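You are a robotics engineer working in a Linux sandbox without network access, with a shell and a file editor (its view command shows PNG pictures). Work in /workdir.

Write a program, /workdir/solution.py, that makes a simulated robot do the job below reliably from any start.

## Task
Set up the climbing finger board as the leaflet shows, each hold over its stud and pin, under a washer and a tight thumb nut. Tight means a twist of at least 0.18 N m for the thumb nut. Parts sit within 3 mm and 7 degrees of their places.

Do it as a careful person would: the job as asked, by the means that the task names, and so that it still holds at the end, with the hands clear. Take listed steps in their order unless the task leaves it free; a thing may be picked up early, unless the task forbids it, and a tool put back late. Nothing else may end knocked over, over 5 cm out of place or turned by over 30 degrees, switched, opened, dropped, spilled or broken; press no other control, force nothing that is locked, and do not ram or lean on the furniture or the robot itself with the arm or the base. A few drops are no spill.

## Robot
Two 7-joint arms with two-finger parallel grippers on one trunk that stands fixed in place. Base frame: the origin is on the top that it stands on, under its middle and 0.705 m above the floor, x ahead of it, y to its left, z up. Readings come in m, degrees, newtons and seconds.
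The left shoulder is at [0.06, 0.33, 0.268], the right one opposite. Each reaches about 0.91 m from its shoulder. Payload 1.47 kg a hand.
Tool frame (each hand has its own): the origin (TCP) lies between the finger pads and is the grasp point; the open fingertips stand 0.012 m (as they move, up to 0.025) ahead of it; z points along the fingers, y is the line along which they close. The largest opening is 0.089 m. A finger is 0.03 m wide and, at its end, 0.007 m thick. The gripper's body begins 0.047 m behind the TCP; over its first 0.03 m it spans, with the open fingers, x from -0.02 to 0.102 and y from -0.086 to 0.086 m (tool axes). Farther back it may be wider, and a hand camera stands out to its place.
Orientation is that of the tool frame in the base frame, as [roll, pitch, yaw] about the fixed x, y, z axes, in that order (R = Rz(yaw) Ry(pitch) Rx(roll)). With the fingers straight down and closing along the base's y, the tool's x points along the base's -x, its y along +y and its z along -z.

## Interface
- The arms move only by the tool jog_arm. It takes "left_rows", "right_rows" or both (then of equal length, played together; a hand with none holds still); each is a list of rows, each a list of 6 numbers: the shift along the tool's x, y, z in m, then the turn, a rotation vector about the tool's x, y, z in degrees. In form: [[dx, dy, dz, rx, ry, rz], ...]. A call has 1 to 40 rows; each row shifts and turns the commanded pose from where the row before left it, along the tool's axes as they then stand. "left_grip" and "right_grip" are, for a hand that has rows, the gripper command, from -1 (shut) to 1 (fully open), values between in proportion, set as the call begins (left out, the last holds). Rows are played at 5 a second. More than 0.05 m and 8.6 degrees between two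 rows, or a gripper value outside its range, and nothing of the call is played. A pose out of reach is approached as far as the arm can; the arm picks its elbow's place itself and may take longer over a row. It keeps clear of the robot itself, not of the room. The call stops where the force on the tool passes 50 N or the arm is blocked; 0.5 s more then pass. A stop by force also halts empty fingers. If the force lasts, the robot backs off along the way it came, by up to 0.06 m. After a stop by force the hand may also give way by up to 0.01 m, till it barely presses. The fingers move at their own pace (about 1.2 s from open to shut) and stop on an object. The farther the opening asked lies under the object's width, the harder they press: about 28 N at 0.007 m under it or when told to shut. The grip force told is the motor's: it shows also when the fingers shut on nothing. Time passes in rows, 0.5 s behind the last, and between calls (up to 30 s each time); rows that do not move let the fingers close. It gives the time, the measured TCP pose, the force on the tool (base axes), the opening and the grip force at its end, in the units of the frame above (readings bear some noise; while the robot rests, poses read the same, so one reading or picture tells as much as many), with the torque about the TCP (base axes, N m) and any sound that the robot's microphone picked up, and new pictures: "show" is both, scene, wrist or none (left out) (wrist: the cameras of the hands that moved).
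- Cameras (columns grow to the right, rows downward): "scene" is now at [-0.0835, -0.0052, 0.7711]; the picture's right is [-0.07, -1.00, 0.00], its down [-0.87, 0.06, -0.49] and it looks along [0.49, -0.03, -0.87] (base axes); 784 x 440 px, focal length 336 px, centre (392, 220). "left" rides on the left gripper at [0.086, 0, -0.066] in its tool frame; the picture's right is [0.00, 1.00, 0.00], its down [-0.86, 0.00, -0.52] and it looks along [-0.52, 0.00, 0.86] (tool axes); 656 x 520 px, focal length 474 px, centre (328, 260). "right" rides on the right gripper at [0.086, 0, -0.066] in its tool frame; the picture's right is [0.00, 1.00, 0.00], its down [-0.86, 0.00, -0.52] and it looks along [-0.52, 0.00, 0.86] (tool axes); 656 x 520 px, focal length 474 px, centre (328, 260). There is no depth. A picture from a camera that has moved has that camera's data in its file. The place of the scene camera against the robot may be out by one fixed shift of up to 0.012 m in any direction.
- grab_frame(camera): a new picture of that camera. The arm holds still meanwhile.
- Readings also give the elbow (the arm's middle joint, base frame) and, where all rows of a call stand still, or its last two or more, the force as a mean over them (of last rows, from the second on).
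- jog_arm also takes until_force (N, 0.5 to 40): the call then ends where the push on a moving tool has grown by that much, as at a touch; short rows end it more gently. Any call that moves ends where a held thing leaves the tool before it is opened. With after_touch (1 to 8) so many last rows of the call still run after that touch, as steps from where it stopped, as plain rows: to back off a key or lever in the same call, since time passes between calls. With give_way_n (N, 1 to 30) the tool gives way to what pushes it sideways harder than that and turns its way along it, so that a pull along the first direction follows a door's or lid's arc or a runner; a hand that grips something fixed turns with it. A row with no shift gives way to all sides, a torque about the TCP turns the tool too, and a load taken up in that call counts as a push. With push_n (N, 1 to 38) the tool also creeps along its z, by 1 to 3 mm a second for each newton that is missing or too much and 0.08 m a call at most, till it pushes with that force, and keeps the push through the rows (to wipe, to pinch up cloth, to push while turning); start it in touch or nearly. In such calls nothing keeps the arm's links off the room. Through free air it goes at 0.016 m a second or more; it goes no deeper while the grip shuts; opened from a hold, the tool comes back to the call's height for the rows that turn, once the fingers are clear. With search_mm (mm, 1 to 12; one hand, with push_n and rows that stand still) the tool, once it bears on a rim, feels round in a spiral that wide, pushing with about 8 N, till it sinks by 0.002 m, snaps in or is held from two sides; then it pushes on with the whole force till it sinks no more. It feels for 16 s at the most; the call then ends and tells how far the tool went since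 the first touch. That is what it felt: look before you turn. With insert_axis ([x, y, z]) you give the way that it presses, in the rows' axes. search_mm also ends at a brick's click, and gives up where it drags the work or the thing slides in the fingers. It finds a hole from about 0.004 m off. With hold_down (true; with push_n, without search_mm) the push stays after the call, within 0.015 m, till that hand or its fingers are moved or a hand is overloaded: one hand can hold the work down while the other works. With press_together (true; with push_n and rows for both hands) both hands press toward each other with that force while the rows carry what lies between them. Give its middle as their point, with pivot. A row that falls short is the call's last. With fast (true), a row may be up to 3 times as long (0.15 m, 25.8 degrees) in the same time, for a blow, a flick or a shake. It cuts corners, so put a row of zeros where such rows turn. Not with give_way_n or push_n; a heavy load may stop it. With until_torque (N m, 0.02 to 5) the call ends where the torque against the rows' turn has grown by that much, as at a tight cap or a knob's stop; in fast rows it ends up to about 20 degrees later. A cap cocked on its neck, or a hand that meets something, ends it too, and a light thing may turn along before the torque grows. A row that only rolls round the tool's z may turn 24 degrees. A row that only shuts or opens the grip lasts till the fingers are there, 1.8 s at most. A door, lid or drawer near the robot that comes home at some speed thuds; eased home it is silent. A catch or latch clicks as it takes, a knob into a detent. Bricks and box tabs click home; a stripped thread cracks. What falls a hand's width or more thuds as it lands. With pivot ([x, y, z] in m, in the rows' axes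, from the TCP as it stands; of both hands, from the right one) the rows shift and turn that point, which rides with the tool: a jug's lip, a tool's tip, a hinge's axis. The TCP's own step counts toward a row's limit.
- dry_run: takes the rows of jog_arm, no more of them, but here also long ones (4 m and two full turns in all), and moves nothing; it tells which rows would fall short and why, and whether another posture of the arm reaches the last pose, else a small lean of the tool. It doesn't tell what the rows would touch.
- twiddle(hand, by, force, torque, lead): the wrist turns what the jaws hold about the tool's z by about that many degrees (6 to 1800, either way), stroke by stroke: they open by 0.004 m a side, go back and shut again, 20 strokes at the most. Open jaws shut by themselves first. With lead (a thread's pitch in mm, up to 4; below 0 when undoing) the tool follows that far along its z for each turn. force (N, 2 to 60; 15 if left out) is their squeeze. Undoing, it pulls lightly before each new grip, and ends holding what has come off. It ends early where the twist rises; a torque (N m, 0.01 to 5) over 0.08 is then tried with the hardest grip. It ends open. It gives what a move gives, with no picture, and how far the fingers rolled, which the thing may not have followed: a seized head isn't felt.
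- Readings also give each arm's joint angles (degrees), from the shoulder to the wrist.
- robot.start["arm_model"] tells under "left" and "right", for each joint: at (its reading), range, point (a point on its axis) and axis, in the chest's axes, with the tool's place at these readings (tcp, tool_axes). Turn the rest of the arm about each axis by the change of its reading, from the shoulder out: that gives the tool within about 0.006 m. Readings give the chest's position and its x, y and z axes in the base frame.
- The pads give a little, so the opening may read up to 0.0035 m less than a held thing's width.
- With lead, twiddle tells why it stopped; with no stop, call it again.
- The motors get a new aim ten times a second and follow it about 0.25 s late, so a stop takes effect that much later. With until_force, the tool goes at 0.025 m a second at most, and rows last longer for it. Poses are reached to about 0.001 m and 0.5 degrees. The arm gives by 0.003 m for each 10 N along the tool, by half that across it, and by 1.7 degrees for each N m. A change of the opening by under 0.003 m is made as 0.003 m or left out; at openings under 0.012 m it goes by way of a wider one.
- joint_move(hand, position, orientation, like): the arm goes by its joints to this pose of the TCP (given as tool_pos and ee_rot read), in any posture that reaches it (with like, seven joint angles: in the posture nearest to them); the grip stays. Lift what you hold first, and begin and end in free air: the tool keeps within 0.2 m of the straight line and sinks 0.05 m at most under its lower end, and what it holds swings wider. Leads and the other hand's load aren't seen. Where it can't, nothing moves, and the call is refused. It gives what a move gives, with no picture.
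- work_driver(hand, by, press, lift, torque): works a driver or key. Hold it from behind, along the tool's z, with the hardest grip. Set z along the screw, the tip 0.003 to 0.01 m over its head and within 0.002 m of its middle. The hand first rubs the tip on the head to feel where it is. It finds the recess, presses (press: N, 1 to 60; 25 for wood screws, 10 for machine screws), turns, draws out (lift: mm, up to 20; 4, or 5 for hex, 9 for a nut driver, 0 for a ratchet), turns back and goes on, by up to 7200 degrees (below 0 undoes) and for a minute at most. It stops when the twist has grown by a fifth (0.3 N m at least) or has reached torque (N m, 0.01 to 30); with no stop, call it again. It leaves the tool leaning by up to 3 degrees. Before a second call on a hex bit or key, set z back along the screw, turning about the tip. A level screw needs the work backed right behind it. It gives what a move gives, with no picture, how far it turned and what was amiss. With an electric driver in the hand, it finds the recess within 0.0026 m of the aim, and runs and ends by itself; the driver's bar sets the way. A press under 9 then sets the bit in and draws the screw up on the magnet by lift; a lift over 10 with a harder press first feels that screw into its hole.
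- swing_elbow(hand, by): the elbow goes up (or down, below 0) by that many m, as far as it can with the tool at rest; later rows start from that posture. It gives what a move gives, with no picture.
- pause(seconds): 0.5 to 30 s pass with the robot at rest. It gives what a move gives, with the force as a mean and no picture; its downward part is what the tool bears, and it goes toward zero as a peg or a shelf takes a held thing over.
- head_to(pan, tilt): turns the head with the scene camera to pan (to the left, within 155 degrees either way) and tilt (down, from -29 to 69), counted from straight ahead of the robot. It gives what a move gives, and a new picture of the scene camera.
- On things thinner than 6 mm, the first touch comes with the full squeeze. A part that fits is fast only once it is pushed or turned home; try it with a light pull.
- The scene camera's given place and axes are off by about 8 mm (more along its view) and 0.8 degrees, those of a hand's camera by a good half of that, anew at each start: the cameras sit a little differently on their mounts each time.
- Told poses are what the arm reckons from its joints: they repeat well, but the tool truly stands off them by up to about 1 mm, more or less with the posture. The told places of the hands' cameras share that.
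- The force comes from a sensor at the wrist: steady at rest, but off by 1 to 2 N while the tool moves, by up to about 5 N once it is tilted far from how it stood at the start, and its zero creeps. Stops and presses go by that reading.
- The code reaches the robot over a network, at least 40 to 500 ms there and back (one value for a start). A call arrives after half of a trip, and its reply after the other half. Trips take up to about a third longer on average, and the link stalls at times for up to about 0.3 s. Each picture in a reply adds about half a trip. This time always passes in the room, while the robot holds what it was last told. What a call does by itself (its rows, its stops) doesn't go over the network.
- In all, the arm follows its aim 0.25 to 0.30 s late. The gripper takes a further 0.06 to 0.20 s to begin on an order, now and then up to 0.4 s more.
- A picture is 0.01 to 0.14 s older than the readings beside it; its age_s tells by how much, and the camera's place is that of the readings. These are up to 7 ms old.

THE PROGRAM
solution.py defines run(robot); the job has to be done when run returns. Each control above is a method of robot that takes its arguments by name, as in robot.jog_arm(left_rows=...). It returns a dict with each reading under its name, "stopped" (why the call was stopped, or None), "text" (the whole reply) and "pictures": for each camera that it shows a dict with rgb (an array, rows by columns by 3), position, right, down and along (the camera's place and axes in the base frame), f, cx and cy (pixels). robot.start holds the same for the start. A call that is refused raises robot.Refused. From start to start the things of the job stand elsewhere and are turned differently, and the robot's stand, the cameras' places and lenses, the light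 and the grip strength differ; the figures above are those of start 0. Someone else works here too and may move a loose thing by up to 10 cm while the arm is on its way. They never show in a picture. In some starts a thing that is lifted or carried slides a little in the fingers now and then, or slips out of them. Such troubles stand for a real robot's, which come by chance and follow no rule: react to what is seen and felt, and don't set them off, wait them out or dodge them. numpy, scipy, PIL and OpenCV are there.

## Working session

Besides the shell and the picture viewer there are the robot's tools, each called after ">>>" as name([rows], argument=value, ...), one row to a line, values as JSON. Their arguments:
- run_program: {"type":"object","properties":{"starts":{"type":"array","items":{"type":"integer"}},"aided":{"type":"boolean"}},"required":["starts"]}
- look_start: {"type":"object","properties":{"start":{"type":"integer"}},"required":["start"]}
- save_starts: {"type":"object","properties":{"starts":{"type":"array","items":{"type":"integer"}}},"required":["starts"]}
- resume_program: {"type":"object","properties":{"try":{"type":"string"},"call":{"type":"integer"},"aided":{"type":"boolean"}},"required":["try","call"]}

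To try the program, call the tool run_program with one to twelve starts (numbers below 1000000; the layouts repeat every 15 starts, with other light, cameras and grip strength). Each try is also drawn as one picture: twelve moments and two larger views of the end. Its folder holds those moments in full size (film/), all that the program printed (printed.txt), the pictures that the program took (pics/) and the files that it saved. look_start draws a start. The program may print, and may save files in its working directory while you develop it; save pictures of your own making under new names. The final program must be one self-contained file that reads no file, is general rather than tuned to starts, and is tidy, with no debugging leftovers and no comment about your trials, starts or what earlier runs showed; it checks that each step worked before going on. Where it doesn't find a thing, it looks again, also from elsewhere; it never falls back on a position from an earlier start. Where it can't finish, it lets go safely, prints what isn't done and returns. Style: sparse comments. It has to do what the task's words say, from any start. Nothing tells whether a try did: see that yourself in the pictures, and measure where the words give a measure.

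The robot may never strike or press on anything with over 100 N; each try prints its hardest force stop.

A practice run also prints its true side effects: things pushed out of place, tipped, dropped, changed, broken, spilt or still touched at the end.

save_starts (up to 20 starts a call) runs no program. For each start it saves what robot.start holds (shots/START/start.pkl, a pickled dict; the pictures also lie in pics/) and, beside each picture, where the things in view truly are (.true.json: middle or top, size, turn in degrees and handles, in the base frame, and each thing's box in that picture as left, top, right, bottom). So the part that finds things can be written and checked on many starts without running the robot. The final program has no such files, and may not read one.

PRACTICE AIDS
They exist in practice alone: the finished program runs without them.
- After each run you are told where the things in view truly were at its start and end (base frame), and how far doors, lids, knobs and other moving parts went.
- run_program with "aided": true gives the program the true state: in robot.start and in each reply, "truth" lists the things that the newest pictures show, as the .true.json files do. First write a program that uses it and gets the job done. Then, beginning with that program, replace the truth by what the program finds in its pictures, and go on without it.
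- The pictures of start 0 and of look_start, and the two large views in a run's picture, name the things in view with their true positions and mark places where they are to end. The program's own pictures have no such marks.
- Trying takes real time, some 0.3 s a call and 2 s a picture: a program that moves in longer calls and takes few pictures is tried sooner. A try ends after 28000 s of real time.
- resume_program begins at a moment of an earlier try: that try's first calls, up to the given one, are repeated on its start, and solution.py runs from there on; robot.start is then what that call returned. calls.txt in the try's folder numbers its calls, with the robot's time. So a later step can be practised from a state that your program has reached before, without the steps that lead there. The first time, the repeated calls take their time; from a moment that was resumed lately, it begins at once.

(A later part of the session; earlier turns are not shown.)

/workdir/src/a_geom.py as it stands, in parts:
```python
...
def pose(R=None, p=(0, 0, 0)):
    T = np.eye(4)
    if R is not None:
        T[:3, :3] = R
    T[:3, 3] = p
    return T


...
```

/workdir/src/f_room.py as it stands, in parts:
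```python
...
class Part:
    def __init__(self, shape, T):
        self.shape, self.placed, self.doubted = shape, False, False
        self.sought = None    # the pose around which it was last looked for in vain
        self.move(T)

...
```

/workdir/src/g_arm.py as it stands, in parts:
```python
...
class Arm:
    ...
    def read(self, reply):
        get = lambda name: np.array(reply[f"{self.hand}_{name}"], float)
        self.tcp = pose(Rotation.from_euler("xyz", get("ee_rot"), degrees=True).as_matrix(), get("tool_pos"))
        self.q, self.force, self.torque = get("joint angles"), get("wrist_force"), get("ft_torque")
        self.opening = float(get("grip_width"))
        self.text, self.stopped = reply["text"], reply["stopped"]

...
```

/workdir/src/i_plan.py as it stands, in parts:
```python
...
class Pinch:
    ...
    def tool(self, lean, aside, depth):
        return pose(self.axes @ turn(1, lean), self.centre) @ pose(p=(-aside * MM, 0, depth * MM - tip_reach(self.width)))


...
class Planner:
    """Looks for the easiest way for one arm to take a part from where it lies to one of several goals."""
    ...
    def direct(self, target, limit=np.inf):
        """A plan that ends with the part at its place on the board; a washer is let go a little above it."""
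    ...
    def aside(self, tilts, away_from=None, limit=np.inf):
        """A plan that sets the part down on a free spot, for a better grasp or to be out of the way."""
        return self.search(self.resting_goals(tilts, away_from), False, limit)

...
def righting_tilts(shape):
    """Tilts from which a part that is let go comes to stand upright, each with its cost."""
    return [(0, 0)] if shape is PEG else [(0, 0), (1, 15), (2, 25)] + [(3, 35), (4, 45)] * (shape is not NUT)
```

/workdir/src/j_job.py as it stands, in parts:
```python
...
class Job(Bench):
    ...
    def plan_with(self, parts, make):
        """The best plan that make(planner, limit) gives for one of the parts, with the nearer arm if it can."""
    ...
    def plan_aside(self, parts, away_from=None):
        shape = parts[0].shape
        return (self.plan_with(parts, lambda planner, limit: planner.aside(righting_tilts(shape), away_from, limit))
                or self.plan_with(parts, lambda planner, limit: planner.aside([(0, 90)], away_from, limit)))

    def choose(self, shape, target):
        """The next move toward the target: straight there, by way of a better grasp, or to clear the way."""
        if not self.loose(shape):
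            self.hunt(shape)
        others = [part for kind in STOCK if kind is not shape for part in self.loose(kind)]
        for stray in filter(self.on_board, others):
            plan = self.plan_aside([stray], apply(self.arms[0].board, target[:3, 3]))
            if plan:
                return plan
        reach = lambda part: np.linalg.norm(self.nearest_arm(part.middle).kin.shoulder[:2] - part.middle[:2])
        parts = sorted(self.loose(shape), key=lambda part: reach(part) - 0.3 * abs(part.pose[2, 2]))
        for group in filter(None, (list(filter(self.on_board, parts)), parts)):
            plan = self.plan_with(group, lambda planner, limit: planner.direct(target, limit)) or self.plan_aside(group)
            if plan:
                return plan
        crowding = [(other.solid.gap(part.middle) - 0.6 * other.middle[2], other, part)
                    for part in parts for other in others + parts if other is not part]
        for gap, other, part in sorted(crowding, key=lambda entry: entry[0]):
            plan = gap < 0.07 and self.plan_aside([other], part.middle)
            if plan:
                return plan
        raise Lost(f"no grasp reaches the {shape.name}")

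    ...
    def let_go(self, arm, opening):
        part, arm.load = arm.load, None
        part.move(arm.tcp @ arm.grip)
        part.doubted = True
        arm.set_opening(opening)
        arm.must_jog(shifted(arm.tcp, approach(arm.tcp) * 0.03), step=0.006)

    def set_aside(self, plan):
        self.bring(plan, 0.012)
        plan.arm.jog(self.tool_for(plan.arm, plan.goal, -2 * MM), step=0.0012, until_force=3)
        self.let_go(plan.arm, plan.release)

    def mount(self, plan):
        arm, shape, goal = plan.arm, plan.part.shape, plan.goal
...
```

```bash
cd /workdir && python - <<'EOF'
def sub(f,a,b):
    s=open(f).read();assert s.count(a)==1,(f,a,s.count(a));open(f,'w').write(s.replace(a,b))
sub('src/j_job.py','''            plan = self.plan_with(group, lambda planner, limit: planner.direct(target, limit)) or self.plan_aside(group)
            if plan:
                return plan
''','''            plan = self.plan_with(group, lambda planner, limit: planner.direct(target, limit))
            if plan and not plan.part.moved:
                plan = Planner(self.room, plan.arm, plan.part).aside(righting_tilts(shape), limit=plan.cost - 2.5) or plan
            plan = plan or self.plan_aside(group)
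            if plan:
                return plan
''')
sub('src/j_job.py','''        self.let_go(plan.arm, plan.release)

    def mount''','''        plan.part.moved = True
        self.let_go(plan.arm, plan.release)

    def mount''')
sub('src/f_room.py','''        self.shape, self.placed, self.doubted = shape, False, False
''','''        self.shape = shape
        self.placed = self.doubted = self.moved = False
''')
EOF
(OMP_NUM_THREADS=1 timeout 560 python t.py 0 2 4 > o1.txt 2>&1 & OMP_NUM_THREADS=1 timeout 560 python t.py 5 6 7 > o2.txt 2>&1; wait); cat o1.txt o2.txt; python - <<'EOF'
import glob,pyflakes
EOF
cat > build.py <<'EOF'
import glob,sys
parts=[''.join(l for l in open(f) if not l.rstrip().endswith('#D')).strip('\n') for f in sorted(glob.glob('/workdir/src/*.py'))]
open(sys.argv[1],'w').write('\n\n\n'.join(parts)+'\n')
EOF
python build.py final.py && python -c "import final" && wc final.py
```

```text
0 darR 2.6 2s | palR 4.0 6s | redR 1.5 | bluL 4.1 | yelR 3.8 14s | greR 1.5 | wL 2.1 | wL 2.4 | wL 3.4 s10/10 3s | wL 3.9 s20/20 2s | nL 2.0 s5/10 | nL 0.7 | nL 0.8 | nL 8.5 s36/67 | pL 0.8 | pL 0.4 | pL 6.1 s41/50 3s 39
2 darR 1.5 | palR 2.5 2s | redR 1.4 | bluR 2.6 | yelR 3.0 8s | greR 0.7 | wL 1.9 | wL 2.3 | wL 3.1 s10/10 2s | wL 3.9 s30/30 2s | nL 0.7 | nL 1.2 | nL 4.0 s19/30 | nL 10.1 s26/67 5s | pL 0.8 | pL 0.6 | pL 0.7 28
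4 darR 1.4 | palR 2.2 | redR 1.4 | bluR 2.6 | yelR 3.1 7s | greR 1.0 | wL 1.9 | wL 2.3 | wL 3.2 s10/10 2s | wL 4.0 s20/20 2s | nL 0.9 | nL 1.4 | nL 4.6 s17/30 2s | ASIDE[25. -7.  2.] nL 5.7 s27/20 4s | nR 3.5 s23/67 | pL 0.7 | pL 0.5 | pL 0.7 28
5 darR 1.4 | palR 2.5 3s | redR 1.2 | bluR 4.4 s30/30 | yelR 2.6 4s | greR 1.2 | wL 1.9 | wL 2.2 | wL 3.1 s10/10 | wL 3.8 s20/20 | nL 1.7 2s | nL 0.8 | nL 3.3 s16/30 | nL 9.4 s50/50 4s | pL 0.9 | pL 0.5 | pL 0.4 24
6 darR 2.7 s10/10 | palR 5.4 12s | redR 1.0 | bluR 1.3 | yelR 3.2 6s | greR 0.8 s12/0 | wL 2.1 2s | wL 2.4 2s | wL 3.3 s10/10 2s | wL 5.1 s20/20 6s | nL 0.6 | nL 1.0 | nL 0.9 | nL 6.3 s17/67 | pL 0.8 | pL 0.6 | pL 1.8 s20/20 37
7 darR 3.4 3s | palR 2.0 | redR 1.0 | bluR 2.1 | yelR 3.1 7s | greR 0.4 | wL 1.9 | wL 2.3 | wL 3.1 s10/10 2s | wL 3.9 s20/20 | nL 0.5 | nL 2.2 s15/0 | nL 2.9 s2/50 | nL 8.4 s26/67 | pL 1.0 | pL 0.5 | pL 3.8 s39/50 2s 26
 2053 12571 99946 final.pyTraceback (most recent call last):
  File "<stdin>", line 1, in <module>
ModuleNotFoundError: No module named 'pyflakes'
```

>>> run_program(starts=[15,16,17,18,19,20,21,22,23,24])

```text
start 15: the program ran to its end; ended at 310 s after 225 calls; force stops 0; side effects: none; picture: runs/016_start15/film.png
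truly, at the start (base frame, m): red climbing hold middle [0.221, -0.08, 0.02], turned 178.0 degrees; thick washer middle [0.683, 0.148, 0.018], turned 45.0 degrees; blue climbing hold middle [0.184, -0.289, 0.02], turned 22.0 degrees; thick washer middle [0.724, 0.19, 0.018], turned 45.0 degrees; yellow climbing hold middle [0.138, -0.207, 0.02], turned 46.0 degrees; thick washer middle [0.765, 0.231, 0.018], turned 45.0 degrees; green climbing hold middle [0.275, -0.221, 0.02], turned -40.0 degrees; thick washer middle [0.806, 0.272, 0.018], turned 45.0 degrees; dark finger rung middle [0.096, -0.132, 0.019], turned 45.0 degrees; pale finger rung middle [0.062, -0.091, 0.016], turned 46.0 degrees; climbing peg middle [0.562, 0.38, 0.044], turned -5.0 degrees; climbing peg middle [0.438, 0.293, 0.013], turned -47.0 degrees; climbing peg middle [0.588, 0.21, 0.044], turned 156.0 degrees; thumb nut middle [0.626, 0.443, 0.017], turned -30.0 degrees; thumb nut middle [0.581, 0.479, 0.01], turned -57.0 degrees; thumb nut middle [0.859, 0.284, 0.011], turned -118.0 degrees
truly, at the end (base frame, m): red climbing hold middle [0.295, 0.056, 0.037], turned 45.0 degrees; thick washer middle [0.683, 0.148, 0.018], turned 45.0 degrees; blue climbing hold middle [0.184, -0.289, 0.02], turned 22.0 degrees; thick washer middle [0.724, 0.19, 0.018], turned 45.0 degrees; yellow climbing hold middle [0.138, -0.207, 0.02], turned 46.0 degrees; thick washer middle [0.765, 0.231, 0.018], turned 45.0 degrees; green climbing hold middle [0.275, -0.221, 0.02], turned -40.0 degrees; thick washer middle [0.806, 0.272, 0.018], turned 45.0 degrees; dark finger rung middle [0.361, 0.149, 0.036], turned 45.0 degrees; pale finger rung middle [0.397, 0.111, 0.033], turned 45.0 degrees; climbing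 peg middle [0.562, 0.38, 0.044], turned -5.0 degrees; climbing peg middle [0.438, 0.293, 0.013], turned -47.0 degrees; climbing peg middle [0.588, 0.21, 0.044], turned 156.0 degrees; thumb nut middle [0.626, 0.443, 0.017], turned -30.0 degrees; thumb nut middle [0.581, 0.479, 0.01], turned -57.0 degrees; thumb nut middle [0.859, 0.284, 0.011], turned -118.0 degrees
Stopped: the blue hold could not be put in place. Not done: blue hold, yellow hold, green hold, washer, washer, washer, washer, thumb nut, thumb nut, thumb nut, thumb nut, peg, peg, peg.

start 16: the program ran to its end; ended at 1855 s after 907 calls; force stops 0; side effects: none; picture: runs/016_start16/film.png
truly, at the start (base frame, m): red climbing hold middle [0.253, -0.106, 0.02], turned 53.0 degrees; blue climbing hold middle [0.226, -0.298, 0.02], turned 107.0 degrees; yellow climbing hold middle [0.166, -0.187, 0.02], turned 45.0 degrees; green climbing hold middle [0.352, -0.242, 0.02], turned 53.0 degrees; dark finger rung middle [0.175, -0.069, 0.019], turned 45.0 degrees; pale finger rung middle [0.129, -0.015, 0.016], turned 70.0 degrees; climbing peg middle [0.58, 0.279, 0.044], turned -154.0 degrees; climbing peg middle [0.696, 0.491, 0.012], turned -44.0 degrees; climbing peg middle [0.764, 0.288, 0.044], turned -80.0 degrees; thumb nut middle [0.659, 0.313, 0.017], turned -41.0 degrees; thumb nut middle [0.513, 0.337, 0.017], turned 165.0 degrees; thumb nut middle [0.672, 0.236, 0.017], turned 160.0 degrees; thumb nut middle [0.726, 0.374, 0.017], turned -4.0 degrees; coffee dripper middle [0.616, 0.767, 0.159], turned -55.0 degrees; coffee carafe middle [0.618, 0.764, 0.058], turned -55.0 degrees; coffee pad middle [0.654, 0.654, 0.018], turned 135.0 degrees
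truly, at the end (base frame, m): red climbing hold middle [0.295, 0.054, 0.037], turned 45.0 degrees; blue climbing hold middle [0.452, 0.204, 0.037], turned 135.0 degrees; yellow climbing hold middle [0.383, -0.024, 0.037], turned -45.0 degrees; green climbing hold middle [0.534, 0.131, 0.037], turned -136.0 degrees; dark finger rung middle [0.362, 0.147, 0.036], turned 45.0 degrees; pale finger rung middle [0.398, 0.109, 0.033], turned 45.0 degrees; climbing peg middle [0.58, 0.279, 0.044], turned -154.0 degrees; climbing peg middle [0.696, 0.491, 0.012], turned -44.0 degrees; climbing peg middle [0.317, -0.154, 0.044], turned -124.0 degrees; thumb nut middle [0.378, -0.029, 0.06], turned -52.0 degrees; thumb nut middle [0.457, 0.209, 0.06], turned 143.0 degrees; thumb nut middle [0.302, 0.048, 0.06], turned 152.0 degrees; thumb nut middle [0.726, 0.374, 0.017], turned -4.0 degrees; coffee dripper middle [0.616, 0.767, 0.159], turned -55.0 degrees; finger board leaflet middle [0.239, 0.27, 0.133], turned 45.0 degrees; coffee pad middle [0.654, 0.654, 0.018], turned 135.0 degrees
truly, parts that move: coffee mill crank turns from 0 (shut) to 360 (open) degrees: 0 at the start, 0 to 0 on the way, 0 at the end
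Stopped: the thumb nut could not be put in place. Not done: thumb nut, thumb nut, peg, peg, peg.

start 17: the program ran to its end; ended at 1498 s after 868 calls; force stops 0; side effects: none; picture: runs/016_start17/film.png
truly, at the start (base frame, m): red climbing hold middle [0.255, -0.083, 0.02], turned 33.0 degrees; thick washer middle [0.683, 0.148, 0.018], turned 45.0 degrees; blue climbing hold middle [0.232, -0.325, 0.02], turned 156.0 degrees; thick washer middle [0.724, 0.19, 0.018], turned 45.0 degrees; yellow climbing hold middle [0.166, -0.187, 0.02], turned 45.0 degrees; thick washer middle [0.765, 0.231, 0.018], turned 45.0 degrees; green climbing hold middle [0.389, -0.209, 0.02], turned -116.0 degrees; thick washer middle [0.806, 0.272, 0.018], turned 45.0 degrees; dark finger rung middle [0.175, -0.069, 0.019], turned 45.0 degrees; pale finger rung middle [0.072, -0.16, 0.016], turned 34.0 degrees; climbing peg middle [0.703, 0.383, 0.044], turned -1.0 degrees; climbing peg middle [0.527, 0.351, 0.044], turned 106.0 degrees; climbing peg middle [0.617, 0.303, 0.044], turned -17.0 degrees; thumb nut middle [0.829, 0.221, 0.013], turned -112.0 degrees; thumb nut middle [0.777, 0.161, 0.01], turned 95.0 degrees; thumb nut middle [0.552, 0.245, 0.017], turned -142.0 degrees
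truly, at the end (base frame, m): red climbing hold middle [0.293, 0.057, 0.037], turned 44.0 degrees; blue climbing hold middle [0.45, 0.207, 0.037], turned 134.0 degrees; yellow climbing hold middle [0.381, -0.02, 0.037], turned -45.0 degrees; green climbing hold middle [0.533, 0.134, 0.037], turned -135.0 degrees; dark finger rung middle [0.36, 0.149, 0.036], turned -135.0 degrees; pale finger rung middle [0.396, 0.112, 0.033], turned -135.0 degrees; climbing peg middle [0.703, 0.384, 0.044], turned -1.0 degrees; climbing peg middle [0.527, 0.352, 0.044], turned 106.0 degrees; climbing peg middle [0.617, 0.303, 0.044], turned -17.0 degrees; thumb nut middle [0.594, 0.231, 0.017], turned -19.0 degrees; coffee dripper middle [0.616, 0.767, 0.159], turned -55.0 degrees; finger board leaflet middle [0.239, 0.27, 0.133], turned 45.0 degrees
truly, parts that move: coffee mill crank turns from 0 (shut) to 360 (open) degrees: 0 at the start, 0 to 0 on the way, 0 at the end; coffee mill drawer slides from 0 (shut) to 75 (open) mm: 0 at the start, 0 to 0 on the way, 0 at the end
Stopped: the thumb nut could not be put in place. Not done: thumb nut, thumb nut, thumb nut, peg, peg, peg.

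start 18: the program ran to its end; ended at 1906 s after 847 calls; force stops 0; side effects: none; picture: runs/016_start18/film.png
truly, at the start (base frame, m): red climbing hold middle [0.253, -0.106, 0.02], turned 53.0 degrees; thick washer middle [0.683, 0.148, 0.018], turned 45.0 degrees; thick washer middle [0.724, 0.19, 0.018], turned 45.0 degrees; yellow climbing hold middle [0.166, -0.187, 0.02], turned 45.0 degrees; thick washer middle [0.765, 0.231, 0.018], turned 45.0 degrees; green climbing hold middle [0.413, -0.196, 0.019], turned 8.0 degrees; thick washer middle [0.806, 0.272, 0.018], turned 45.0 degrees; dark finger rung middle [0.175, -0.069, 0.019], turned 45.0 degrees; pale finger rung middle [0.092, -0.071, 0.016], turned 45.0 degrees; climbing peg middle [0.509, 0.297, 0.044], turned 129.0 degrees; climbing peg middle [0.786, 0.321, 0.044], turned 144.0 degrees; climbing peg middle [0.657, 0.346, 0.044], turned -132.0 degrees; thumb nut middle [0.658, 0.108, 0.01], turned -78.0 degrees; thumb nut middle [0.63, 0.187, 0.017], turned 108.0 degrees; thumb nut middle [0.583, 0.247, 0.017], turned 169.0 degrees; thumb nut middle [0.563, 0.348, 0.017], turned 41.0 degrees
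truly, at the end (base frame, m): red climbing hold middle [0.294, 0.058, 0.037], turned 45.0 degrees; blue climbing hold middle [0.45, 0.208, 0.037], turned 135.0 degrees; thick washer middle [0.455, 0.213, 0.05], turned 37.0 degrees; yellow climbing hold middle [0.381, -0.02, 0.037], turned -45.0 degrees; green climbing hold middle [0.533, 0.133, 0.037], turned -135.0 degrees; thick washer middle [0.53, 0.137, 0.05], turned 54.0 degrees; dark finger rung middle [0.359, 0.15, 0.036], turned -135.0 degrees; pale finger rung middle [0.396, 0.112, 0.033], turned 45.0 degrees; climbing peg middle [0.439, 0.07, 0.041], turned 130.0 degrees; climbing peg middle [0.499, 0.066, 0.041], turned 136.0 degrees; climbing peg middle [0.443, 0.009, 0.041], turned -139.0 degrees; thumb nut middle [0.529, 0.137, 0.06], turned -95.0 degrees; thumb nut middle [0.376, -0.026, 0.06], turned 66.0 degrees; thumb nut middle [0.455, 0.212, 0.06], turned 143.0 degrees; thumb nut middle [0.3, 0.051, 0.06], turned 30.0 degrees; coffee dripper middle [0.616, 0.767, 0.159], turned -55.0 degrees
truly, parts that move: coffee mill crank turns from 0 (shut) to 360 (open) degrees: 0 at the start, 0 to 0 on the way, 0 at the end

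start 19: the program ran to its end; ended at 1717 s after 713 calls; force stops 0; side effects: none; picture: runs/016_start19/film.png
truly, at the start (base frame, m): red climbing hold middle [0.253, -0.106, 0.02], turned 53.0 degrees; thick washer middle [0.683, 0.148, 0.018], turned 45.0 degrees; blue climbing hold middle [0.239, -0.344, 0.02], turned 77.0 degrees; thick washer middle [0.724, 0.19, 0.018], turned 45.0 degrees; thick washer middle [0.765, 0.231, 0.018], turned 45.0 degrees; thick washer middle [0.806, 0.272, 0.018], turned 45.0 degrees; dark finger rung middle [0.175, -0.069, 0.019], turned 45.0 degrees; pale finger rung middle [0.262, -0.272, 0.016], turned 135.0 degrees; climbing peg middle [0.61, 0.274, 0.044], turned 11.0 degrees; climbing peg middle [0.701, 0.284, 0.044], turned 174.0 degrees; climbing peg middle [0.493, 0.33, 0.044], turned 44.0 degrees; thumb nut middle [0.798, 0.168, 0.014], turned -137.0 degrees; thumb nut middle [0.756, 0.143, 0.01], turned 69.0 degrees; thumb nut middle [0.605, 0.457, 0.017], turned 140.0 degrees; thumb nut middle [0.686, 0.214, 0.017], turned -48.0 degrees; finger board leaflet middle [0.239, 0.27, 0.133], turned 45.0 degrees
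truly, at the end (base frame, m): red climbing hold middle [0.29, 0.06, 0.037], turned 44.0 degrees; blue climbing hold middle [0.45, 0.207, 0.037], turned 134.0 degrees; yellow climbing hold middle [0.377, -0.019, 0.037], turned -47.0 degrees; green climbing hold middle [0.531, 0.133, 0.037], turned -136.0 degrees; dark finger rung middle [0.358, 0.151, 0.036], turned 43.0 degrees; pale finger rung middle [0.394, 0.114, 0.033], turned -136.0 degrees; climbing peg middle [0.61, 0.274, 0.044], turned 11.0 degrees; climbing peg middle [0.701, 0.284, 0.044], turned 174.0 degrees; climbing peg middle [0.493, 0.33, 0.044], turned 44.0 degrees; thumb nut middle [0.261, -0.072, 0.023], turned 179.0 degrees; coffee dripper middle [0.616, 0.767, 0.159], turned -55.0 degrees; finger board leaflet middle [0.243, 0.266, 0.133], turned 44.0 degrees
truly, parts that move: coffee mill crank turns from 0 (shut) to 360 (open) degrees: 0 at the start, 0 to 0 on the way, 0 at the end
Stopped: the thumb nut could not be put in place. Not done: thumb nut, thumb nut, peg, peg, peg.

start 20: the program ran to its end; ended at 1416 s after 536 calls; force stops 0; side effects: none; picture: runs/016_start20/film.png
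truly, at the start (base frame, m): red climbing hold middle [0.243, -0.082, 0.02], turned 136.0 degrees; thick washer middle [0.683, 0.148, 0.018], turned 45.0 degrees; blue climbing hold middle [0.185, -0.277, 0.02], turned -38.0 degrees; thick washer middle [0.724, 0.19, 0.018], turned 45.0 degrees; yellow climbing hold middle [0.166, -0.187, 0.02], turned 45.0 degrees; thick washer middle [0.765, 0.231, 0.018], turned 45.0 degrees; green climbing hold middle [0.313, -0.28, 0.02], turned 105.0 degrees; thick washer middle [0.806, 0.272, 0.018], turned 45.0 degrees; dark finger rung middle [0.175, -0.069, 0.019], turned 45.0 degrees; pale finger rung middle [0.072, -0.116, 0.016], turned -126.0 degrees; climbing peg middle [0.71, 0.413, 0.044], turned -41.0 degrees; climbing peg middle [0.556, 0.357, 0.044], turned 27.0 degrees; climbing peg middle [0.635, 0.441, 0.044], turned 4.0 degrees; thumb nut middle [0.666, 0.331, 0.017], turned -85.0 degrees; thumb nut middle [0.632, 0.365, 0.017], turned 39.0 degrees; thumb nut middle [0.782, 0.361, 0.01], turned -132.0 degrees
truly, at the end (base frame, m): red climbing hold middle [0.294, 0.058, 0.037], turned 45.0 degrees; thick washer middle [0.3, 0.051, 0.05], turned 46.0 degrees; blue climbing hold middle [0.451, 0.208, 0.037], turned 135.0 degrees; thick washer middle [0.456, 0.212, 0.05], turned 59.0 degrees; yellow climbing hold middle [0.382, -0.02, 0.037], turned -45.0 degrees; thick washer middle [0.376, -0.026, 0.05], turned 47.0 degrees; green climbing hold middle [0.533, 0.135, 0.037], turned -136.0 degrees; thick washer middle [0.529, 0.138, 0.05], turned -114.0 degrees; dark finger rung middle [0.36, 0.15, 0.036], turned 45.0 degrees; pale finger rung middle [0.396, 0.113, 0.033], turned -135.0 degrees;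 climbing peg middle [0.71, 0.413, 0.044], turned -41.0 degrees; climbing peg middle [0.556, 0.357, 0.044], turned 27.0 degrees; climbing peg middle [0.635, 0.441, 0.044], turned 3.0 degrees; thumb nut middle [0.455, 0.212, 0.06], turned -120.0 degrees; thumb nut middle [0.3, 0.051, 0.06], turned 9.0 degrees; thumb nut middle [0.376, -0.026, 0.06], turned -158.0 degrees
Stopped: no grasp reaches the thumb nut. Not done: thumb nut, peg, peg, peg.

start 21: the program ran to its end; ended at 2674 s after 1391 calls; force stops 0; side effects: none; picture: runs/016_start21/film.png
truly, at the start (base frame, m): red climbing hold middle [0.212, -0.029, 0.02], turned 150.0 degrees; thick washer middle [0.683, 0.148, 0.018], turned 45.0 degrees; blue climbing hold middle [0.333, -0.246, 0.02], turned 114.0 degrees; thick washer middle [0.724, 0.19, 0.018], turned 45.0 degrees; yellow climbing hold middle [0.166, -0.187, 0.02], turned 45.0 degrees; thick washer middle [0.765, 0.231, 0.018], turned 45.0 degrees; green climbing hold middle [0.413, -0.191, 0.019], turned -149.0 degrees; thick washer middle [0.806, 0.272, 0.018], turned 45.0 degrees; dark finger rung middle [0.122, -0.132, 0.019], turned 62.0 degrees; pale finger rung middle [0.092, -0.071, 0.016], turned 45.0 degrees; climbing peg middle [0.585, 0.327, 0.044], turned -147.0 degrees; climbing peg middle [0.783, 0.308, 0.044], turned 168.0 degrees; climbing peg middle [0.641, 0.446, 0.044], turned 75.0 degrees; thumb nut middle [0.611, 0.266, 0.017], turned 11.0 degrees; thumb nut middle [0.559, 0.238, 0.017], turned -33.0 degrees; thumb nut middle [0.791, 0.183, 0.013], turned -125.0 degrees
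truly, at the end (base frame, m): red climbing hold middle [0.131, 0.004, 0.045], turned 25.0 degrees; blue climbing hold middle [0.328, 0.093, 0.039], turned 116.0 degrees; yellow climbing hold middle [0.187, -0.097, 0.046], turned -64.0 degrees; green climbing hold middle [0.381, -0.002, 0.04], turned -154.0 degrees; dark finger rung middle [0.223, 0.069, 0.041], turned 25.0 degrees; pale finger rung middle [0.245, 0.023, 0.038], turned -155.0 degrees; climbing peg middle [0.271, -0.032, 0.047], turned -150.0 degrees; climbing peg middle [0.327, -0.056, 0.046], turned -29.0 degrees; climbing peg middle [0.255, -0.09, 0.048], turned 65.0 degrees; thumb nut middle [0.334, 0.097, 0.062], turned -25.0 degrees; thumb nut middle [0.134, -0.003, 0.068], turned -47.0 degrees; thumb nut middle [0.38, 0.003, 0.062], turned -150.0 degrees; thumb nut middle [0.181, -0.101, 0.069], turned 141.0 degrees; coffee dripper middle [0.616, 0.767, 0.159], turned -55.0 degrees; finger board leaflet middle [0.237, 0.268, 0.133], turned 39.0 degrees; coffee pad middle [0.654, 0.654, 0.018], turned 135.0 degrees
truly, parts that move: coffee mill drawer slides from 0 (shut) to 75 (open) mm: 0 at the start, 0 to 0 on the way, 0 at the end; coffee mill crank turns from 0 (shut) to 360 (open) degrees: 0 at the start, 0 to 0 on the way, 0 at the end
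Stopped: a yellow hold is nowhere to be seen. Not done: yellow hold, thumb nut.

start 22: the program ran to its end; ended at 1156 s after 524 calls; force stops 0; side effects: none; picture: runs/016_start22/film.png
truly, at the start (base frame, m): red climbing hold middle [0.279, -0.082, 0.02], turned 113.0 degrees; thick washer middle [0.683, 0.148, 0.018], turned 45.0 degrees; blue climbing hold middle [0.281, -0.265, 0.02], turned -63.0 degrees; thick washer middle [0.724, 0.19, 0.018], turned 45.0 degrees; yellow climbing hold middle [0.166, -0.187, 0.02], turned 45.0 degrees; thick washer middle [0.765, 0.231, 0.018], turned 45.0 degrees; green climbing hold middle [0.389, -0.211, 0.02], turned -170.0 degrees; thick washer middle [0.806, 0.272, 0.018], turned 45.0 degrees; dark finger rung middle [0.062, -0.186, 0.017], turned 66.0 degrees; pale finger rung middle [0.145, -0.069, 0.016], turned -125.0 degrees; climbing peg middle [0.574, 0.518, 0.012], turned 47.0 degrees; climbing peg middle [0.593, 0.398, 0.044], turned 30.0 degrees; climbing peg middle [0.589, 0.313, 0.044], turned 112.0 degrees; thumb nut middle [0.822, 0.214, 0.013], turned 68.0 degrees; thumb nut middle [0.488, 0.331, 0.017], turned 17.0 degrees; thumb nut middle [0.719, 0.419, 0.013], turned 62.0 degrees
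truly, at the end (base frame, m): red climbing hold middle [0.294, 0.056, 0.037], turned 45.0 degrees; blue climbing hold middle [0.451, 0.207, 0.037], turned 135.0 degrees; yellow climbing hold middle [0.383, -0.02, 0.037], turned -45.0 degrees; green climbing hold middle [0.534, 0.134, 0.037], turned -135.0 degrees; dark finger rung middle [0.36, 0.149, 0.036], turned -135.0 degrees; pale finger rung middle [0.397, 0.112, 0.033], turned -135.0 degrees; thumb nut middle [0.719, 0.419, 0.013], turned 61.0 degrees; coffee dripper middle [0.616, 0.767, 0.159], turned -55.0 degrees; finger board leaflet middle [0.239, 0.27, 0.133], turned 45.0 degrees
truly, parts that move: coffee mill drawer slides from 0 (shut) to 75 (open) mm: 0 at the start, 0 to 0 on the way, 0 at the end; coffee mill crank turns from 0 (shut) to 360 (open) degrees: 0 at the start, 0 to 0 on the way, 0 at the end
Stopped: the thumb nut could not be put in place. Not done: thumb nut, thumb nut, peg, peg, peg.

start 23: the program ran to its end; ended at 1094 s after 521 calls; force stops 0; side effects: none; picture: runs/016_start23/film.png
truly, at the start (base frame, m): red climbing hold middle [0.253, -0.106, 0.02], turned 53.0 degrees; thick washer middle [0.683, 0.148, 0.018], turned 45.0 degrees; blue climbing hold middle [0.228, -0.236, 0.02], turned -56.0 degrees; thick washer middle [0.724, 0.19, 0.018], turned 45.0 degrees; yellow climbing hold middle [0.166, -0.187, 0.02], turned 45.0 degrees; thick washer middle [0.765, 0.231, 0.018], turned 45.0 degrees; green climbing hold middle [0.377, -0.212, 0.02], turned -150.0 degrees; thick washer middle [0.806, 0.272, 0.018], turned 45.0 degrees; dark finger rung middle [0.175, -0.069, 0.019], turned 45.0 degrees; pale finger rung middle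 [0.081, -0.136, 0.016], turned 171.0 degrees; climbing peg middle [0.652, 0.335, 0.044], turned 17.0 degrees; climbing peg middle [0.599, 0.155, 0.034], turned -60.0 degrees; thumb nut middle [0.615, 0.492, 0.017], turned -116.0 degrees; thumb nut middle [0.71, 0.097, 0.01], turned -33.0 degrees; thumb nut middle [0.625, 0.291, 0.017], turned -75.0 degrees; thumb nut middle [0.581, 0.444, 0.017], turned 7.0 degrees
truly, at the end (base frame, m): red climbing hold middle [0.295, 0.056, 0.037], turned 45.0 degrees; thick washer middle [0.302, 0.049, 0.05], turned 48.0 degrees; blue climbing hold middle [0.451, 0.207, 0.037], turned 135.0 degrees; thick washer middle [0.456, 0.212, 0.05], turned 45.0 degrees; yellow climbing hold middle [0.383, -0.021, 0.037], turned -45.0 degrees; thick washer middle [0.378, -0.027, 0.05], turned 48.0 degrees; green climbing hold middle [0.534, 0.133, 0.037], turned -135.0 degrees; dark finger rung middle [0.361, 0.149, 0.036], turned 45.0 degrees; pale finger rung middle [0.398, 0.112, 0.033], turned 45.0 degrees; climbing peg middle [0.753, 0.432, 0.012], turned -44.0 degrees; climbing peg middle [0.652, 0.335, 0.044], turned 17.0 degrees; climbing peg middle [0.245, -0.083, 0.044], turned -78.0 degrees; thumb nut middle [0.615, 0.492, 0.017], turned -116.0 degrees; thumb nut middle [0.71, 0.097, 0.01], turned -33.0 degrees; thumb nut middle [0.625, 0.291, 0.017], turned -75.0 degrees; thumb nut middle [0.581, 0.444, 0.017], turned 7.0 degrees
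Stopped: a washer is nowhere to be seen. Not done: washer, thumb nut, thumb nut, thumb nut, thumb nut, peg, peg, peg.

start 24: the program ran to its end; ended at 806 s after 428 calls; force stops 0; side effects: none; picture: runs/016_start24/film.png
truly, at the start (base frame, m): red climbing hold middle [0.231, -0.107, 0.02], turned -141.0 degrees; thick washer middle [0.683, 0.148, 0.018], turned 45.0 degrees; blue climbing hold middle [0.272, -0.298, 0.02], turned 118.0 degrees; thick washer middle [0.724, 0.19, 0.018], turned 45.0 degrees; yellow climbing hold middle [0.166, -0.187, 0.02], turned 45.0 degrees; thick washer middle [0.765, 0.231, 0.018], turned 45.0 degrees; green climbing hold middle [0.307, -0.194, 0.02], turned 62.0 degrees; thick washer middle [0.806, 0.272, 0.018], turned 45.0 degrees; dark finger rung middle [0.131, -0.136, 0.019], turned -136.0 degrees; pale finger rung middle [0.092, -0.071, 0.016], turned 45.0 degrees; climbing peg middle [0.568, 0.388, 0.044], turned -76.0 degrees; climbing peg middle [0.463, 0.284, 0.035], turned 0.0 degrees; climbing peg middle [0.632, 0.3, 0.044], turned -107.0 degrees; thumb nut middle [0.771, 0.367, 0.013], turned 119.0 degrees; thumb nut middle [0.516, 0.346, 0.017], turned 166.0 degrees; thumb nut middle [0.619, 0.436, 0.017], turned 57.0 degrees
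truly, at the end (base frame, m): red climbing hold middle [0.295, 0.056, 0.037], turned 45.0 degrees; thick washer middle [0.301, 0.05, 0.05], turned 37.0 degrees; blue climbing hold middle [0.45, 0.206, 0.037], turned 135.0 degrees; thick washer middle [0.456, 0.211, 0.05], turned 36.0 degrees; yellow climbing hold middle [0.383, -0.022, 0.037], turned -45.0 degrees; thick washer middle [0.377, -0.027, 0.05], turned 29.0 degrees; green climbing hold middle [0.534, 0.134, 0.037], turned -135.0 degrees; dark finger rung middle [0.361, 0.148, 0.036], turned -135.0 degrees; pale finger rung middle [0.398, 0.112, 0.033], turned -135.0 degrees; climbing peg middle [0.568, 0.388, 0.044], turned -76.0 degrees; climbing peg middle [0.464, 0.284, 0.035], turned 0.0 degrees; climbing peg middle [0.632, 0.3, 0.044], turned -107.0 degrees; thumb nut middle [0.772, 0.368, 0.012], turned 116.0 degrees; thumb nut middle [0.516, 0.347, 0.017], turned 166.0 degrees; thumb nut middle [0.619, 0.436, 0.017], turned 57.0 degrees; thumb nut middle [0.704, 0.325, 0.017], turned 104.0 degrees
truly, parts that move: coffee mill crank turns from 0 (shut) to 360 (open) degrees: 0 at the start, 0 to 0 on the way, 0 at the end; coffee mill drawer slides from 0 (shut) to 75 (open) mm: 0 at the start, 0 to 0 on the way, 0 at the end
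Stopped: a washer is nowhere to be seen. Not done: washer, thumb nut, thumb nut, thumb nut, thumb nut, peg, peg, peg.
```

```bash
cd /workdir && ls -la --time-style=full-iso runs/016_start*/log.txt runs/016_start21/p000.pkl | awk '{print $7,$9}' | cut -c1-8,19- | tr '\n' ' '; for s in 15 16 17 18 19 20 21 22 23 24; do echo "== $s"; grep -E "TROUBLE|SLIP|RECOVER|KEYS|MEASURE" runs/016_start$s/log.txt | sed -E 's/ t[0-9]+ c[0-9]+//' | cut -c1-230 | awk '{k=$0; sub(/^\[[^]]*\]/,"",k); if(k!=l) print; else n++; l=k} END{if(n) print "  (+"n" repeats)"}' | head -14; done
```

```text
20:15:59 runs/016_start15/log.txt 21:09:58 runs/016_start16/log.txt 20:45:32 runs/016_start17/log.txt 21:11:49 runs/016_start18/log.txt 20:56:36 runs/016_start19/log.txt 20:54:29 runs/016_start20/log.txt 21:27:31 runs/016_start21/log.txt 20:08:39 runs/016_start21/p000.pkl 20:42:39 runs/016_start22/log.txt 20:31:10 runs/016_start23/log.txt 20:27:38 runs/016_start24/log.txt == 15
[66 p26] TROUBLE joint_move was refused: it found no way there; nothing moved
[79 p31] TROUBLE the dark rung is not where it was
[154 p49] TROUBLE joint_move was refused: it found no way there; nothing moved
  (+11 repeats)
== 16
[304 p84] TROUBLE the washer is not where it was
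[406 p106] MEASURE -1 [('closed', np.float64(0.02)), (-0.7, -0.12), (-1.6, -0.13), (-2.8, -0.16), (-3.7, -0.12), (-4.7, -0.18), (-5.6, -0.1), (-7.7, -0.07), (-9.7, -0.1), (-11.8, -0.06), (-13.9, -0.06), (-15.9, -0.05), (-17.8, -0.
[418 p110] TROUBLE the thumb nut is not where it was
[464 p118] MEASURE 1 [('closed', np.float64(0.03)), (0.6, 0.38), (1.8, 0.2), (2.6, 0.33), (3.8, 0.19), (4.6, 0.25), (5.9, 0.32), (7.8, 0.21), (9.9, 0.11), (11.7, 0.24), (13.7, 0.21), (15.7, 0.18), (17.7, 0.28), (19.7, 0.3), (21.5,
[496 p126] TROUBLE the thumb nut does not go home
[573 p143] TROUBLE the thumb nut has come off its stud
== 17
[302 p80] TROUBLE the washer does not go home
[379 p94] MEASURE -1 [('closed', np.float64(-0.09)), (-0.6, -0.32), (-1.7, -0.18), (-3.0, -0.31), (-3.7, -0.21), (-4.9, -0.21), (-5.8, -0.26), (-7.8, -0.26), (-9.7, -0.14), (-12.0, -0.16), (-13.7, -0.11), (-16.0, -0.14), (-17.9, -
[411 p102] TROUBLE the thumb nut does not go home
  (+11 repeats)
== 18
[320 p81] MEASURE -1 [('closed', np.float64(-0.04)), (-0.7, -0.23), (-1.4, -0.14), (-2.5, -0.23), (-3.5, -0.3), (-4.3, -0.15), (-5.8, -0.31), (-7.6, -0.26), (-9.5, -0.25), (-11.7, -0.07), (-13.6, -0.14), (-15.6, -0.14), (-17.7, -0
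[353 p89] TROUBLE the thumb nut does not go home
[454 p108] MEASURE 1 [('closed', np.float64(-0.04)), (0.1, 0.21), (1.5, 0.2), (2.2, 0.21), (3.4, 0.17), (4.4, 0.18), (5.4, 0.21), (7.4, 0.21), (9.4, 0.09), (11.6, 0.17), (13.5, 0.13), (15.4, 0.16), (17.3, 0.21), (19.2, 0.2), (21.4
[671 p177] TROUBLE the peg does not go home
  (+3 repeats)
== 19
[363 p94] MEASURE -1 [('closed', np.float64(0.07)), (-0.6, -0.13), (-1.8, -0.23), (-2.6, -0.11), (-3.8, -0.16), (-4.6, -0.15), (-5.9, -0.16), (-7.7, -0.16), (-9.8, -0.08), (-11.7, -0.11), (-13.9, -0.05), (-15.8, -0.02), (-17.7, -0
[418 p103] MEASURE 1 [('closed', np.float64(0.01)), (0.7, 0.23), (1.5, 0.33), (2.5, 0.21), (3.4, 0.28), (4.5, 0.17), (5.3, 0.34), (7.5, 0.18), (9.5, 0.12), (11.8, 0.31), (13.6, 0.08), (15.8, 0.14), (17.8, 0.09), (19.6, 0.09), (21.
[450 p111] TROUBLE the thumb nut does not go home
[526 p128] TROUBLE the thumb nut has come off its stud
[544 p135] TROUBLE the left arm fell short: stopped in row 12 (left hand): the arm was blocked (upper arm on something outside); the commanded pose is now the measured one
[562 p140] TROUBLE the left arm fell short: stopped in row 14 (left hand): the arm was blocked (forearm on something outside); the commanded pose is now the measured one
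[578 p145] TROUBLE the left arm fell short: stopped in row 10 (left hand): the arm was blocked (forearm on something outside); the commanded pose is now the measured one
[594 p150] TROUBLE the left arm fell short: None
[595 p150] RECOVER the left arm fell short: None
[639 p160] TROUBLE the thumb nut is not where it was
[687 p171] TROUBLE joint_move was refused: it found no way there; nothing moved
[703 p175] TROUBLE the thumb nut is not where it was
  (+2 repeats)
== 20
[137 p43] TROUBLE joint_move was refused: it found no way there; nothing moved
[315 p84] TROUBLE the washer does not go home
[393 p98] MEASURE -1 [('closed', np.float64(0.09)), (-0.8, -0.15), (-1.6, -0.06), (-2.8, 0.0), (-3.7, -0.05), (-4.6, -0.01), (-5.8, -0.12), (-7.6, -0.19), (-9.7, -0.23), (-11.5, -0.21), (-13.5, -0.16), (-15.4, -0.17), (-17.8, -0.0
[439 p105] MEASURE 1 [('closed', np.float64(0.12)), (0.6, 0.19), (1.8, 0.33), (2.8, 0.23), (3.5, 0.18), (4.7, 0.18), (5.6, 0.21), (7.8, 0.16), (9.7, 0.21), (11.9, 0.11), (13.8, 0.23), (15.5, 0.26), (17.7, 0.28), (19.6, 0.22), (21.
[472 p113] TROUBLE the thumb nut does not go home
[494 p119] TROUBLE the thumb nut is not where it was
== 21
[85 p32] TROUBLE the dark rung does not go home
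[314 p85] TROUBLE the left arm fell short: stopped in row 13 (left hand): the arm was blocked (forearm on something outside); the commanded pose is now the measured one
[325 p89] TROUBLE the left arm fell short: None
[326 p89] RECOVER the left arm fell short: None
[339 p94] TROUBLE the left arm fell short: stopped in row 7 (left hand): the arm was blocked (forearm on something outside); the commanded pose is now the measured one
[415 p109] MEASURE -1 [('closed', np.float64(-0.08)), (-0.7, -0.16), (-1.8, -0.18), (-2.5, -0.15), (-3.9, -0.09), (-4.8, -0.17), (-5.7, -0.17), (-7.7, -0.35), (-9.6, -0.3), (-11.8, -0.08), (-13.7, -0.07), (-15.9, -0.24), (-17.8, -
[463 p116] MEASURE 1 [('closed', np.float64(-0.02)), (0.6, 0.22), (1.5, 0.14), (2.4, 0.29), (3.5, 0.11), (4.2, 0.31), (5.4, 0.2), (7.6, 0.28), (9.6, 0.28), (11.4, 0.21), (13.6, 0.08), (15.5, 0.17), (17.5, 0.1), (19.8, -0.03), (21.
[496 p124] TROUBLE the thumb nut does not go home
[597 p148] TROUBLE the left arm fell short: None
[671 p165] TROUBLE the peg does not go home
[1242 p319] SLIP jog_arm stopped in row 11 (left hand): the held thing left the tool; the commanded pose is now the measured one 0.018 p[329.1 -1.4 123.4] r[179.5 0.4 123.3]
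[1242 p319] TROUBLE the thumb nut slipped out of the fingers
  (+11 repeats)
== 22
[292 p77] TROUBLE the washer does not go home
[373 p96] MEASURE -1 [('closed', np.float64(-0.01)), (-0.7, -0.2), (-1.7, -0.15), (-2.6, -0.17), (-3.8, -0.12), (-4.6, -0.13), (-5.7, -0.13), (-7.6, -0.16), (-9.7, -0.17), (-11.7, -0.25), (-13.6, -0.15), (-15.8, -0.09), (-17.9, -0
[421 p103] MEASURE 1 [('closed', np.float64(-0.05)), (0.2, 0.2), (1.2, 0.26), (2.3, 0.3), (3.3, 0.3), (4.2, 0.29), (5.4, 0.23), (7.3, 0.31), (9.3, 0.28), (11.4, 0.17), (13.4, 0.26), (15.5, 0.22), (17.1, 0.2), (19.3, 0.33), (21.1, 
[430 p106] TROUBLE the thumb nut is not where it was
  (+11 repeats)
== 23
[374 p110] TROUBLE the washer is not where it was
== 24
[108 p37] TROUBLE the pale rung does not go home
[111 p37] SLIP jog_arm stopped in row 1 (right hand): the held thing left the tool; the commanded pose is now the measured one 0.0136 p[161.1 -54.4 122.6] r[-179.8 1.6 44.5]
[111 p37] RECOVER the pale rung slipped out of the fingers
[294 p81] TROUBLE the washer is not where it was
```

```bash
cd /workdir && cat > lg.sh <<'EOF'
#!/bin/bash
# lg.sh run start from to : log lines between call numbers
awk -v a=$3 -v b=$4 '{n=substr($1,2)+0; if(n>=a&&n<=b) print}' /workdir/runs/$1*_start$2/log.txt | sed -E 's/ t[0-9]+ c[0-9]+\]/]/; s/np.float64//g; s/stopped in row ([0-9]+) \((left|right) hand\): /row\1 /; s/the force on the tool changed by as much as was asked[^|]*/TOUCH /; s/(left|right) joints allow a turn about the tool.s z of: \[[^]]*\]//; s/; the commanded pose[^|]*//; s/the twist at the wrist rose to the torque asked for/TIGHT/; s/, .lead.: 1.25, .torque.: 0.27//; s/ +/ /g' | cut -c1-${5:-200}
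EOF
chmod +x lg.sh; ./lg.sh 016 21 290 345; echo; ./lg.sh 016 21 1215 1300 | head -30
```

```text
[292 p80] track washer p[763.5 231.7 13.7] r[-0.0 -0.0 10.8] sc 0.85 h 0.98 seen 1.00 moved 4.0 turn 2.8
[294 p81] track washer p[763.9 231.8 14.4] r[-0.0 -0.0 6.9] sc 0.70 h 0.93 seen 1.00 moved 0.9 turn 3.9
[296 p81] closed 21.9 of 22.0 F [-0.2 0.2 0.2] p[0.2 -0.3 -0.5] r[0.1 -0.1 -0.3]
[302 p82] in hand washer [ 0.14 -0.85 -0.74] [-0.12 0.06 -0.06] sc 0.65 h 0.45 seen 0.75 open 21.9
[302 p82] in hand washer [ 1.58 -0.85 -2.09] [-0.3 2.19 -0.01] sc 0.74 h 0.61 seen 0.75 open 21.9
[304 p82] left 0.1 of 10.2 F [0.1 0.2 0. ] T [-0.06 0.01 -0.01] off p[-0.4 0.0 0.1] r[-0.1 0.1 -0.1]
[309 p84] seen_at washer p[0.6 -0.4 -0.5] r[-1.0 0.5 -1.5] sc 0.76 h 0.71 seen 1.00
[309 p84] STEP 9
[309 p84] PLAN washer True left cost 4.6 p[807.1 270.9 44.6] r[180.0 -20.0 -51.2] -> p[531.0 136.6 80.6] r[180.0 -20.1 -60.0] open 36
[313 p85] track washer p[805.9 272.8 14.3] r[0.0 -0.0 9.8] sc 0.81 h 0.94 seen 1.00 moved 2.9 turn 1.0
[314 p85] left jog_arm {'until_force': 6, 'left_grip': -0.1910112359550562} | row13 the arm was blocked (forearm on something outside); the commanded pos | the left forearm leant on something, up to 1
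[314 p85] TROUBLE the left arm fell short: row13 the arm was blocked (forearm on something outside)
[322 p88] look_around [0.81 0.27 0.02] 3 [] 17
[322 p88] PLAN washer True left cost 3.9 p[807.3 270.7 44.6] r[-180.0 -20.0 -51.3] -> p[531.3 136.1 80.6] r[180.0 -20.1 -60.0] open 36
[324 p89] track washer p[805.6 272.3 15.2] r[-0.0 -0.0 10.0] sc 0.78 h 0.98 seen 1.00 moved 3.4 turn 1.3
[325 p89] left jog_arm {'until_force': 6, 'left_grip': -0.1910112359550562} | None | the left forearm leant on something, up to 49 N hardest press of base, trunk or arm so far: 49 N stops so far: 1 F 
[325 p89] TROUBLE the left arm fell short: None
[326 p89] left jog_arm {} | None | the left forearm leant on something, up to 49 N hardest press of base, trunk or arm so far: 49 N stops so far: 1 F [ 0. 0.6 -0.1] z107.2
[326 p89] RECOVER the left arm fell short: None
[334 p92] look_around [0.81 0.27 0.02] 3 [] 17
[334 p92] PLAN washer True left cost 4.3 p[807.8 270.8 44.5] r[-180.0 -20.0 -51.3] -> p[531.0 136.6 80.6] r[180.0 -20.1 -60.0] open 36
[336 p93] track washer p[805.8 273.0 14.0] r[-0.0 -0.0 10.4] sc 0.84 h 0.98 seen 1.00 moved 3.3 turn 1.6
[337 p93] left jog_arm {'until_force': 6, 'left_grip': -0.1910112359550562} | None | the left forearm leant on something, up to 18 N hardest press of base, trunk or arm so far: 49 N stops so far: 1 F 
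[338 p94] track washer p[804.8 274.2 11.0] r[-0.0 -0.0 10.0] sc 0.70 h 0.69 seen 1.00 moved 3.4 turn 0.3
[339 p94] left jog_arm {'until_force': 6} | row7 the arm was blocked (forearm on something outside)| the left forearm leant on something, up to 55 N hardest press of base, trunk or arm so far: 55 N st
[339 p94] TROUBLE the left arm fell short: row7 the arm was blocked (forearm on something outside)

[1218 p311] seen_at thumb nut p[-0.2 0.0 -3.1] r[0.3 -1.8 9.3] sc 0.84 h 0.88 seen 1.00
[1218 p311] seen_at peg p[-0.4 0.2 -0.5] r[-0.1 -0.1 -2.9] sc 0.76 h 0.76 seen 0.66
[1218 p311] seen_at peg p[-1.5 -0.3 -0.4] r[0.2 0.3 -0.2] sc 0.70 h 0.70 seen 0.65
[1218 p311] seen_at peg p[-0.3 -0.3 -0.8] r[0.3 -0.2 -0.0] sc 0.83 h 0.83 seen 0.65
[1218 p311] STEP 4
[1226 p314] look_around [ 0.38 -0.02 0.04] 3 [('yellow hold', array([382.56, -20.76, 36.61])), ('thumb nut', array([530.14, 137.32, 59.45]))] 17
[1232 p317] look_around [ 0.38 -0.02 0.04] 3 [] 17
[1233 p317] PLAN thumb nut False left cost 1.0 p[530.3 137.1 77.1] r[180.0 0.0 154.1] -> p[246.3 -55.6 37.6] r[180.0 0.0 109.1] open 42
[1235 p318] track thumb nut p[528.9 137.3 52.7] r[0.0 -0.0 54.3] sc 0.78 h 0.74 seen 1.00 moved 4.1 turn 5.2
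[1237 p319] track thumb nut p[528.6 137.5 53.1] r[0.0 -0.0 53.9] sc 0.74 h 0.68 seen 1.00 moved 0.5 turn 0.4
[1239 p319] closed 29.2 of 28.4 F [-0.8 -1.3 1.5] p[-0.1 -0.9 -0.2] r[0.1 0.1 0.1]
[1242 p319] SLIP jog_arm row11 the held thing left the tool
[1242 p319] TROUBLE the thumb nut slipped out of the fingers
[1249 p322] look_around [ 0.33 -0. 0.03] 3 [('yellow hold', array([381.15, -21.2 , 34.64])), ('thumb nut', array([329.33, -1.42, 34. ]))] 17
[1255 p325] look_around [ 0.33 -0. 0.03] 3 [('yellow hold', array([381.15, -21.2 , 34.64]))] 17
[1261 p328] look_around [ 0.38 -0.02 0. ] 3 [('yellow hold', array([381.15, -21.2 , 34.64])), ('thumb nut', array([377.92, 2.15, 63.74]))] 17
[1267 p331] look_around [ 0.17 -0.11 -0. ] 3 [('yellow hold', array([381.15, -21.2 , 34.64])), ('thumb nut', array([377.92, 2.15, 63.74]))] 17
[1276 p334] look_around [ 0.28 0. -0. ] 3 [('yellow hold', array([381.15, -21.2 , 34.64])), ('thumb nut', array([377.92, 2.15, 63.74]))] 17
[1283 p337] look_around [ 0.42 -0.14 -0. ] 3 [('yellow hold', array([381.15, -21.2 , 34.64])), ('thumb nut', array([377.92, 2.15, 63.74]))] 17
[1292 p340] look_around [ 0.39 0.12 -0. ] 3 [('yellow hold', array([381.15, -21.2 , 34.64])), ('thumb nut', array([377.92, 2.15, 63.74]))] 17
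[1299 p343] look_around [ 0.54 -0.03 -0. ] 3 [('yellow hold', array([381.15, -21.2 , 34.64])), ('thumb nut', array([377.92, 2.15, 63.74]))] 17
```

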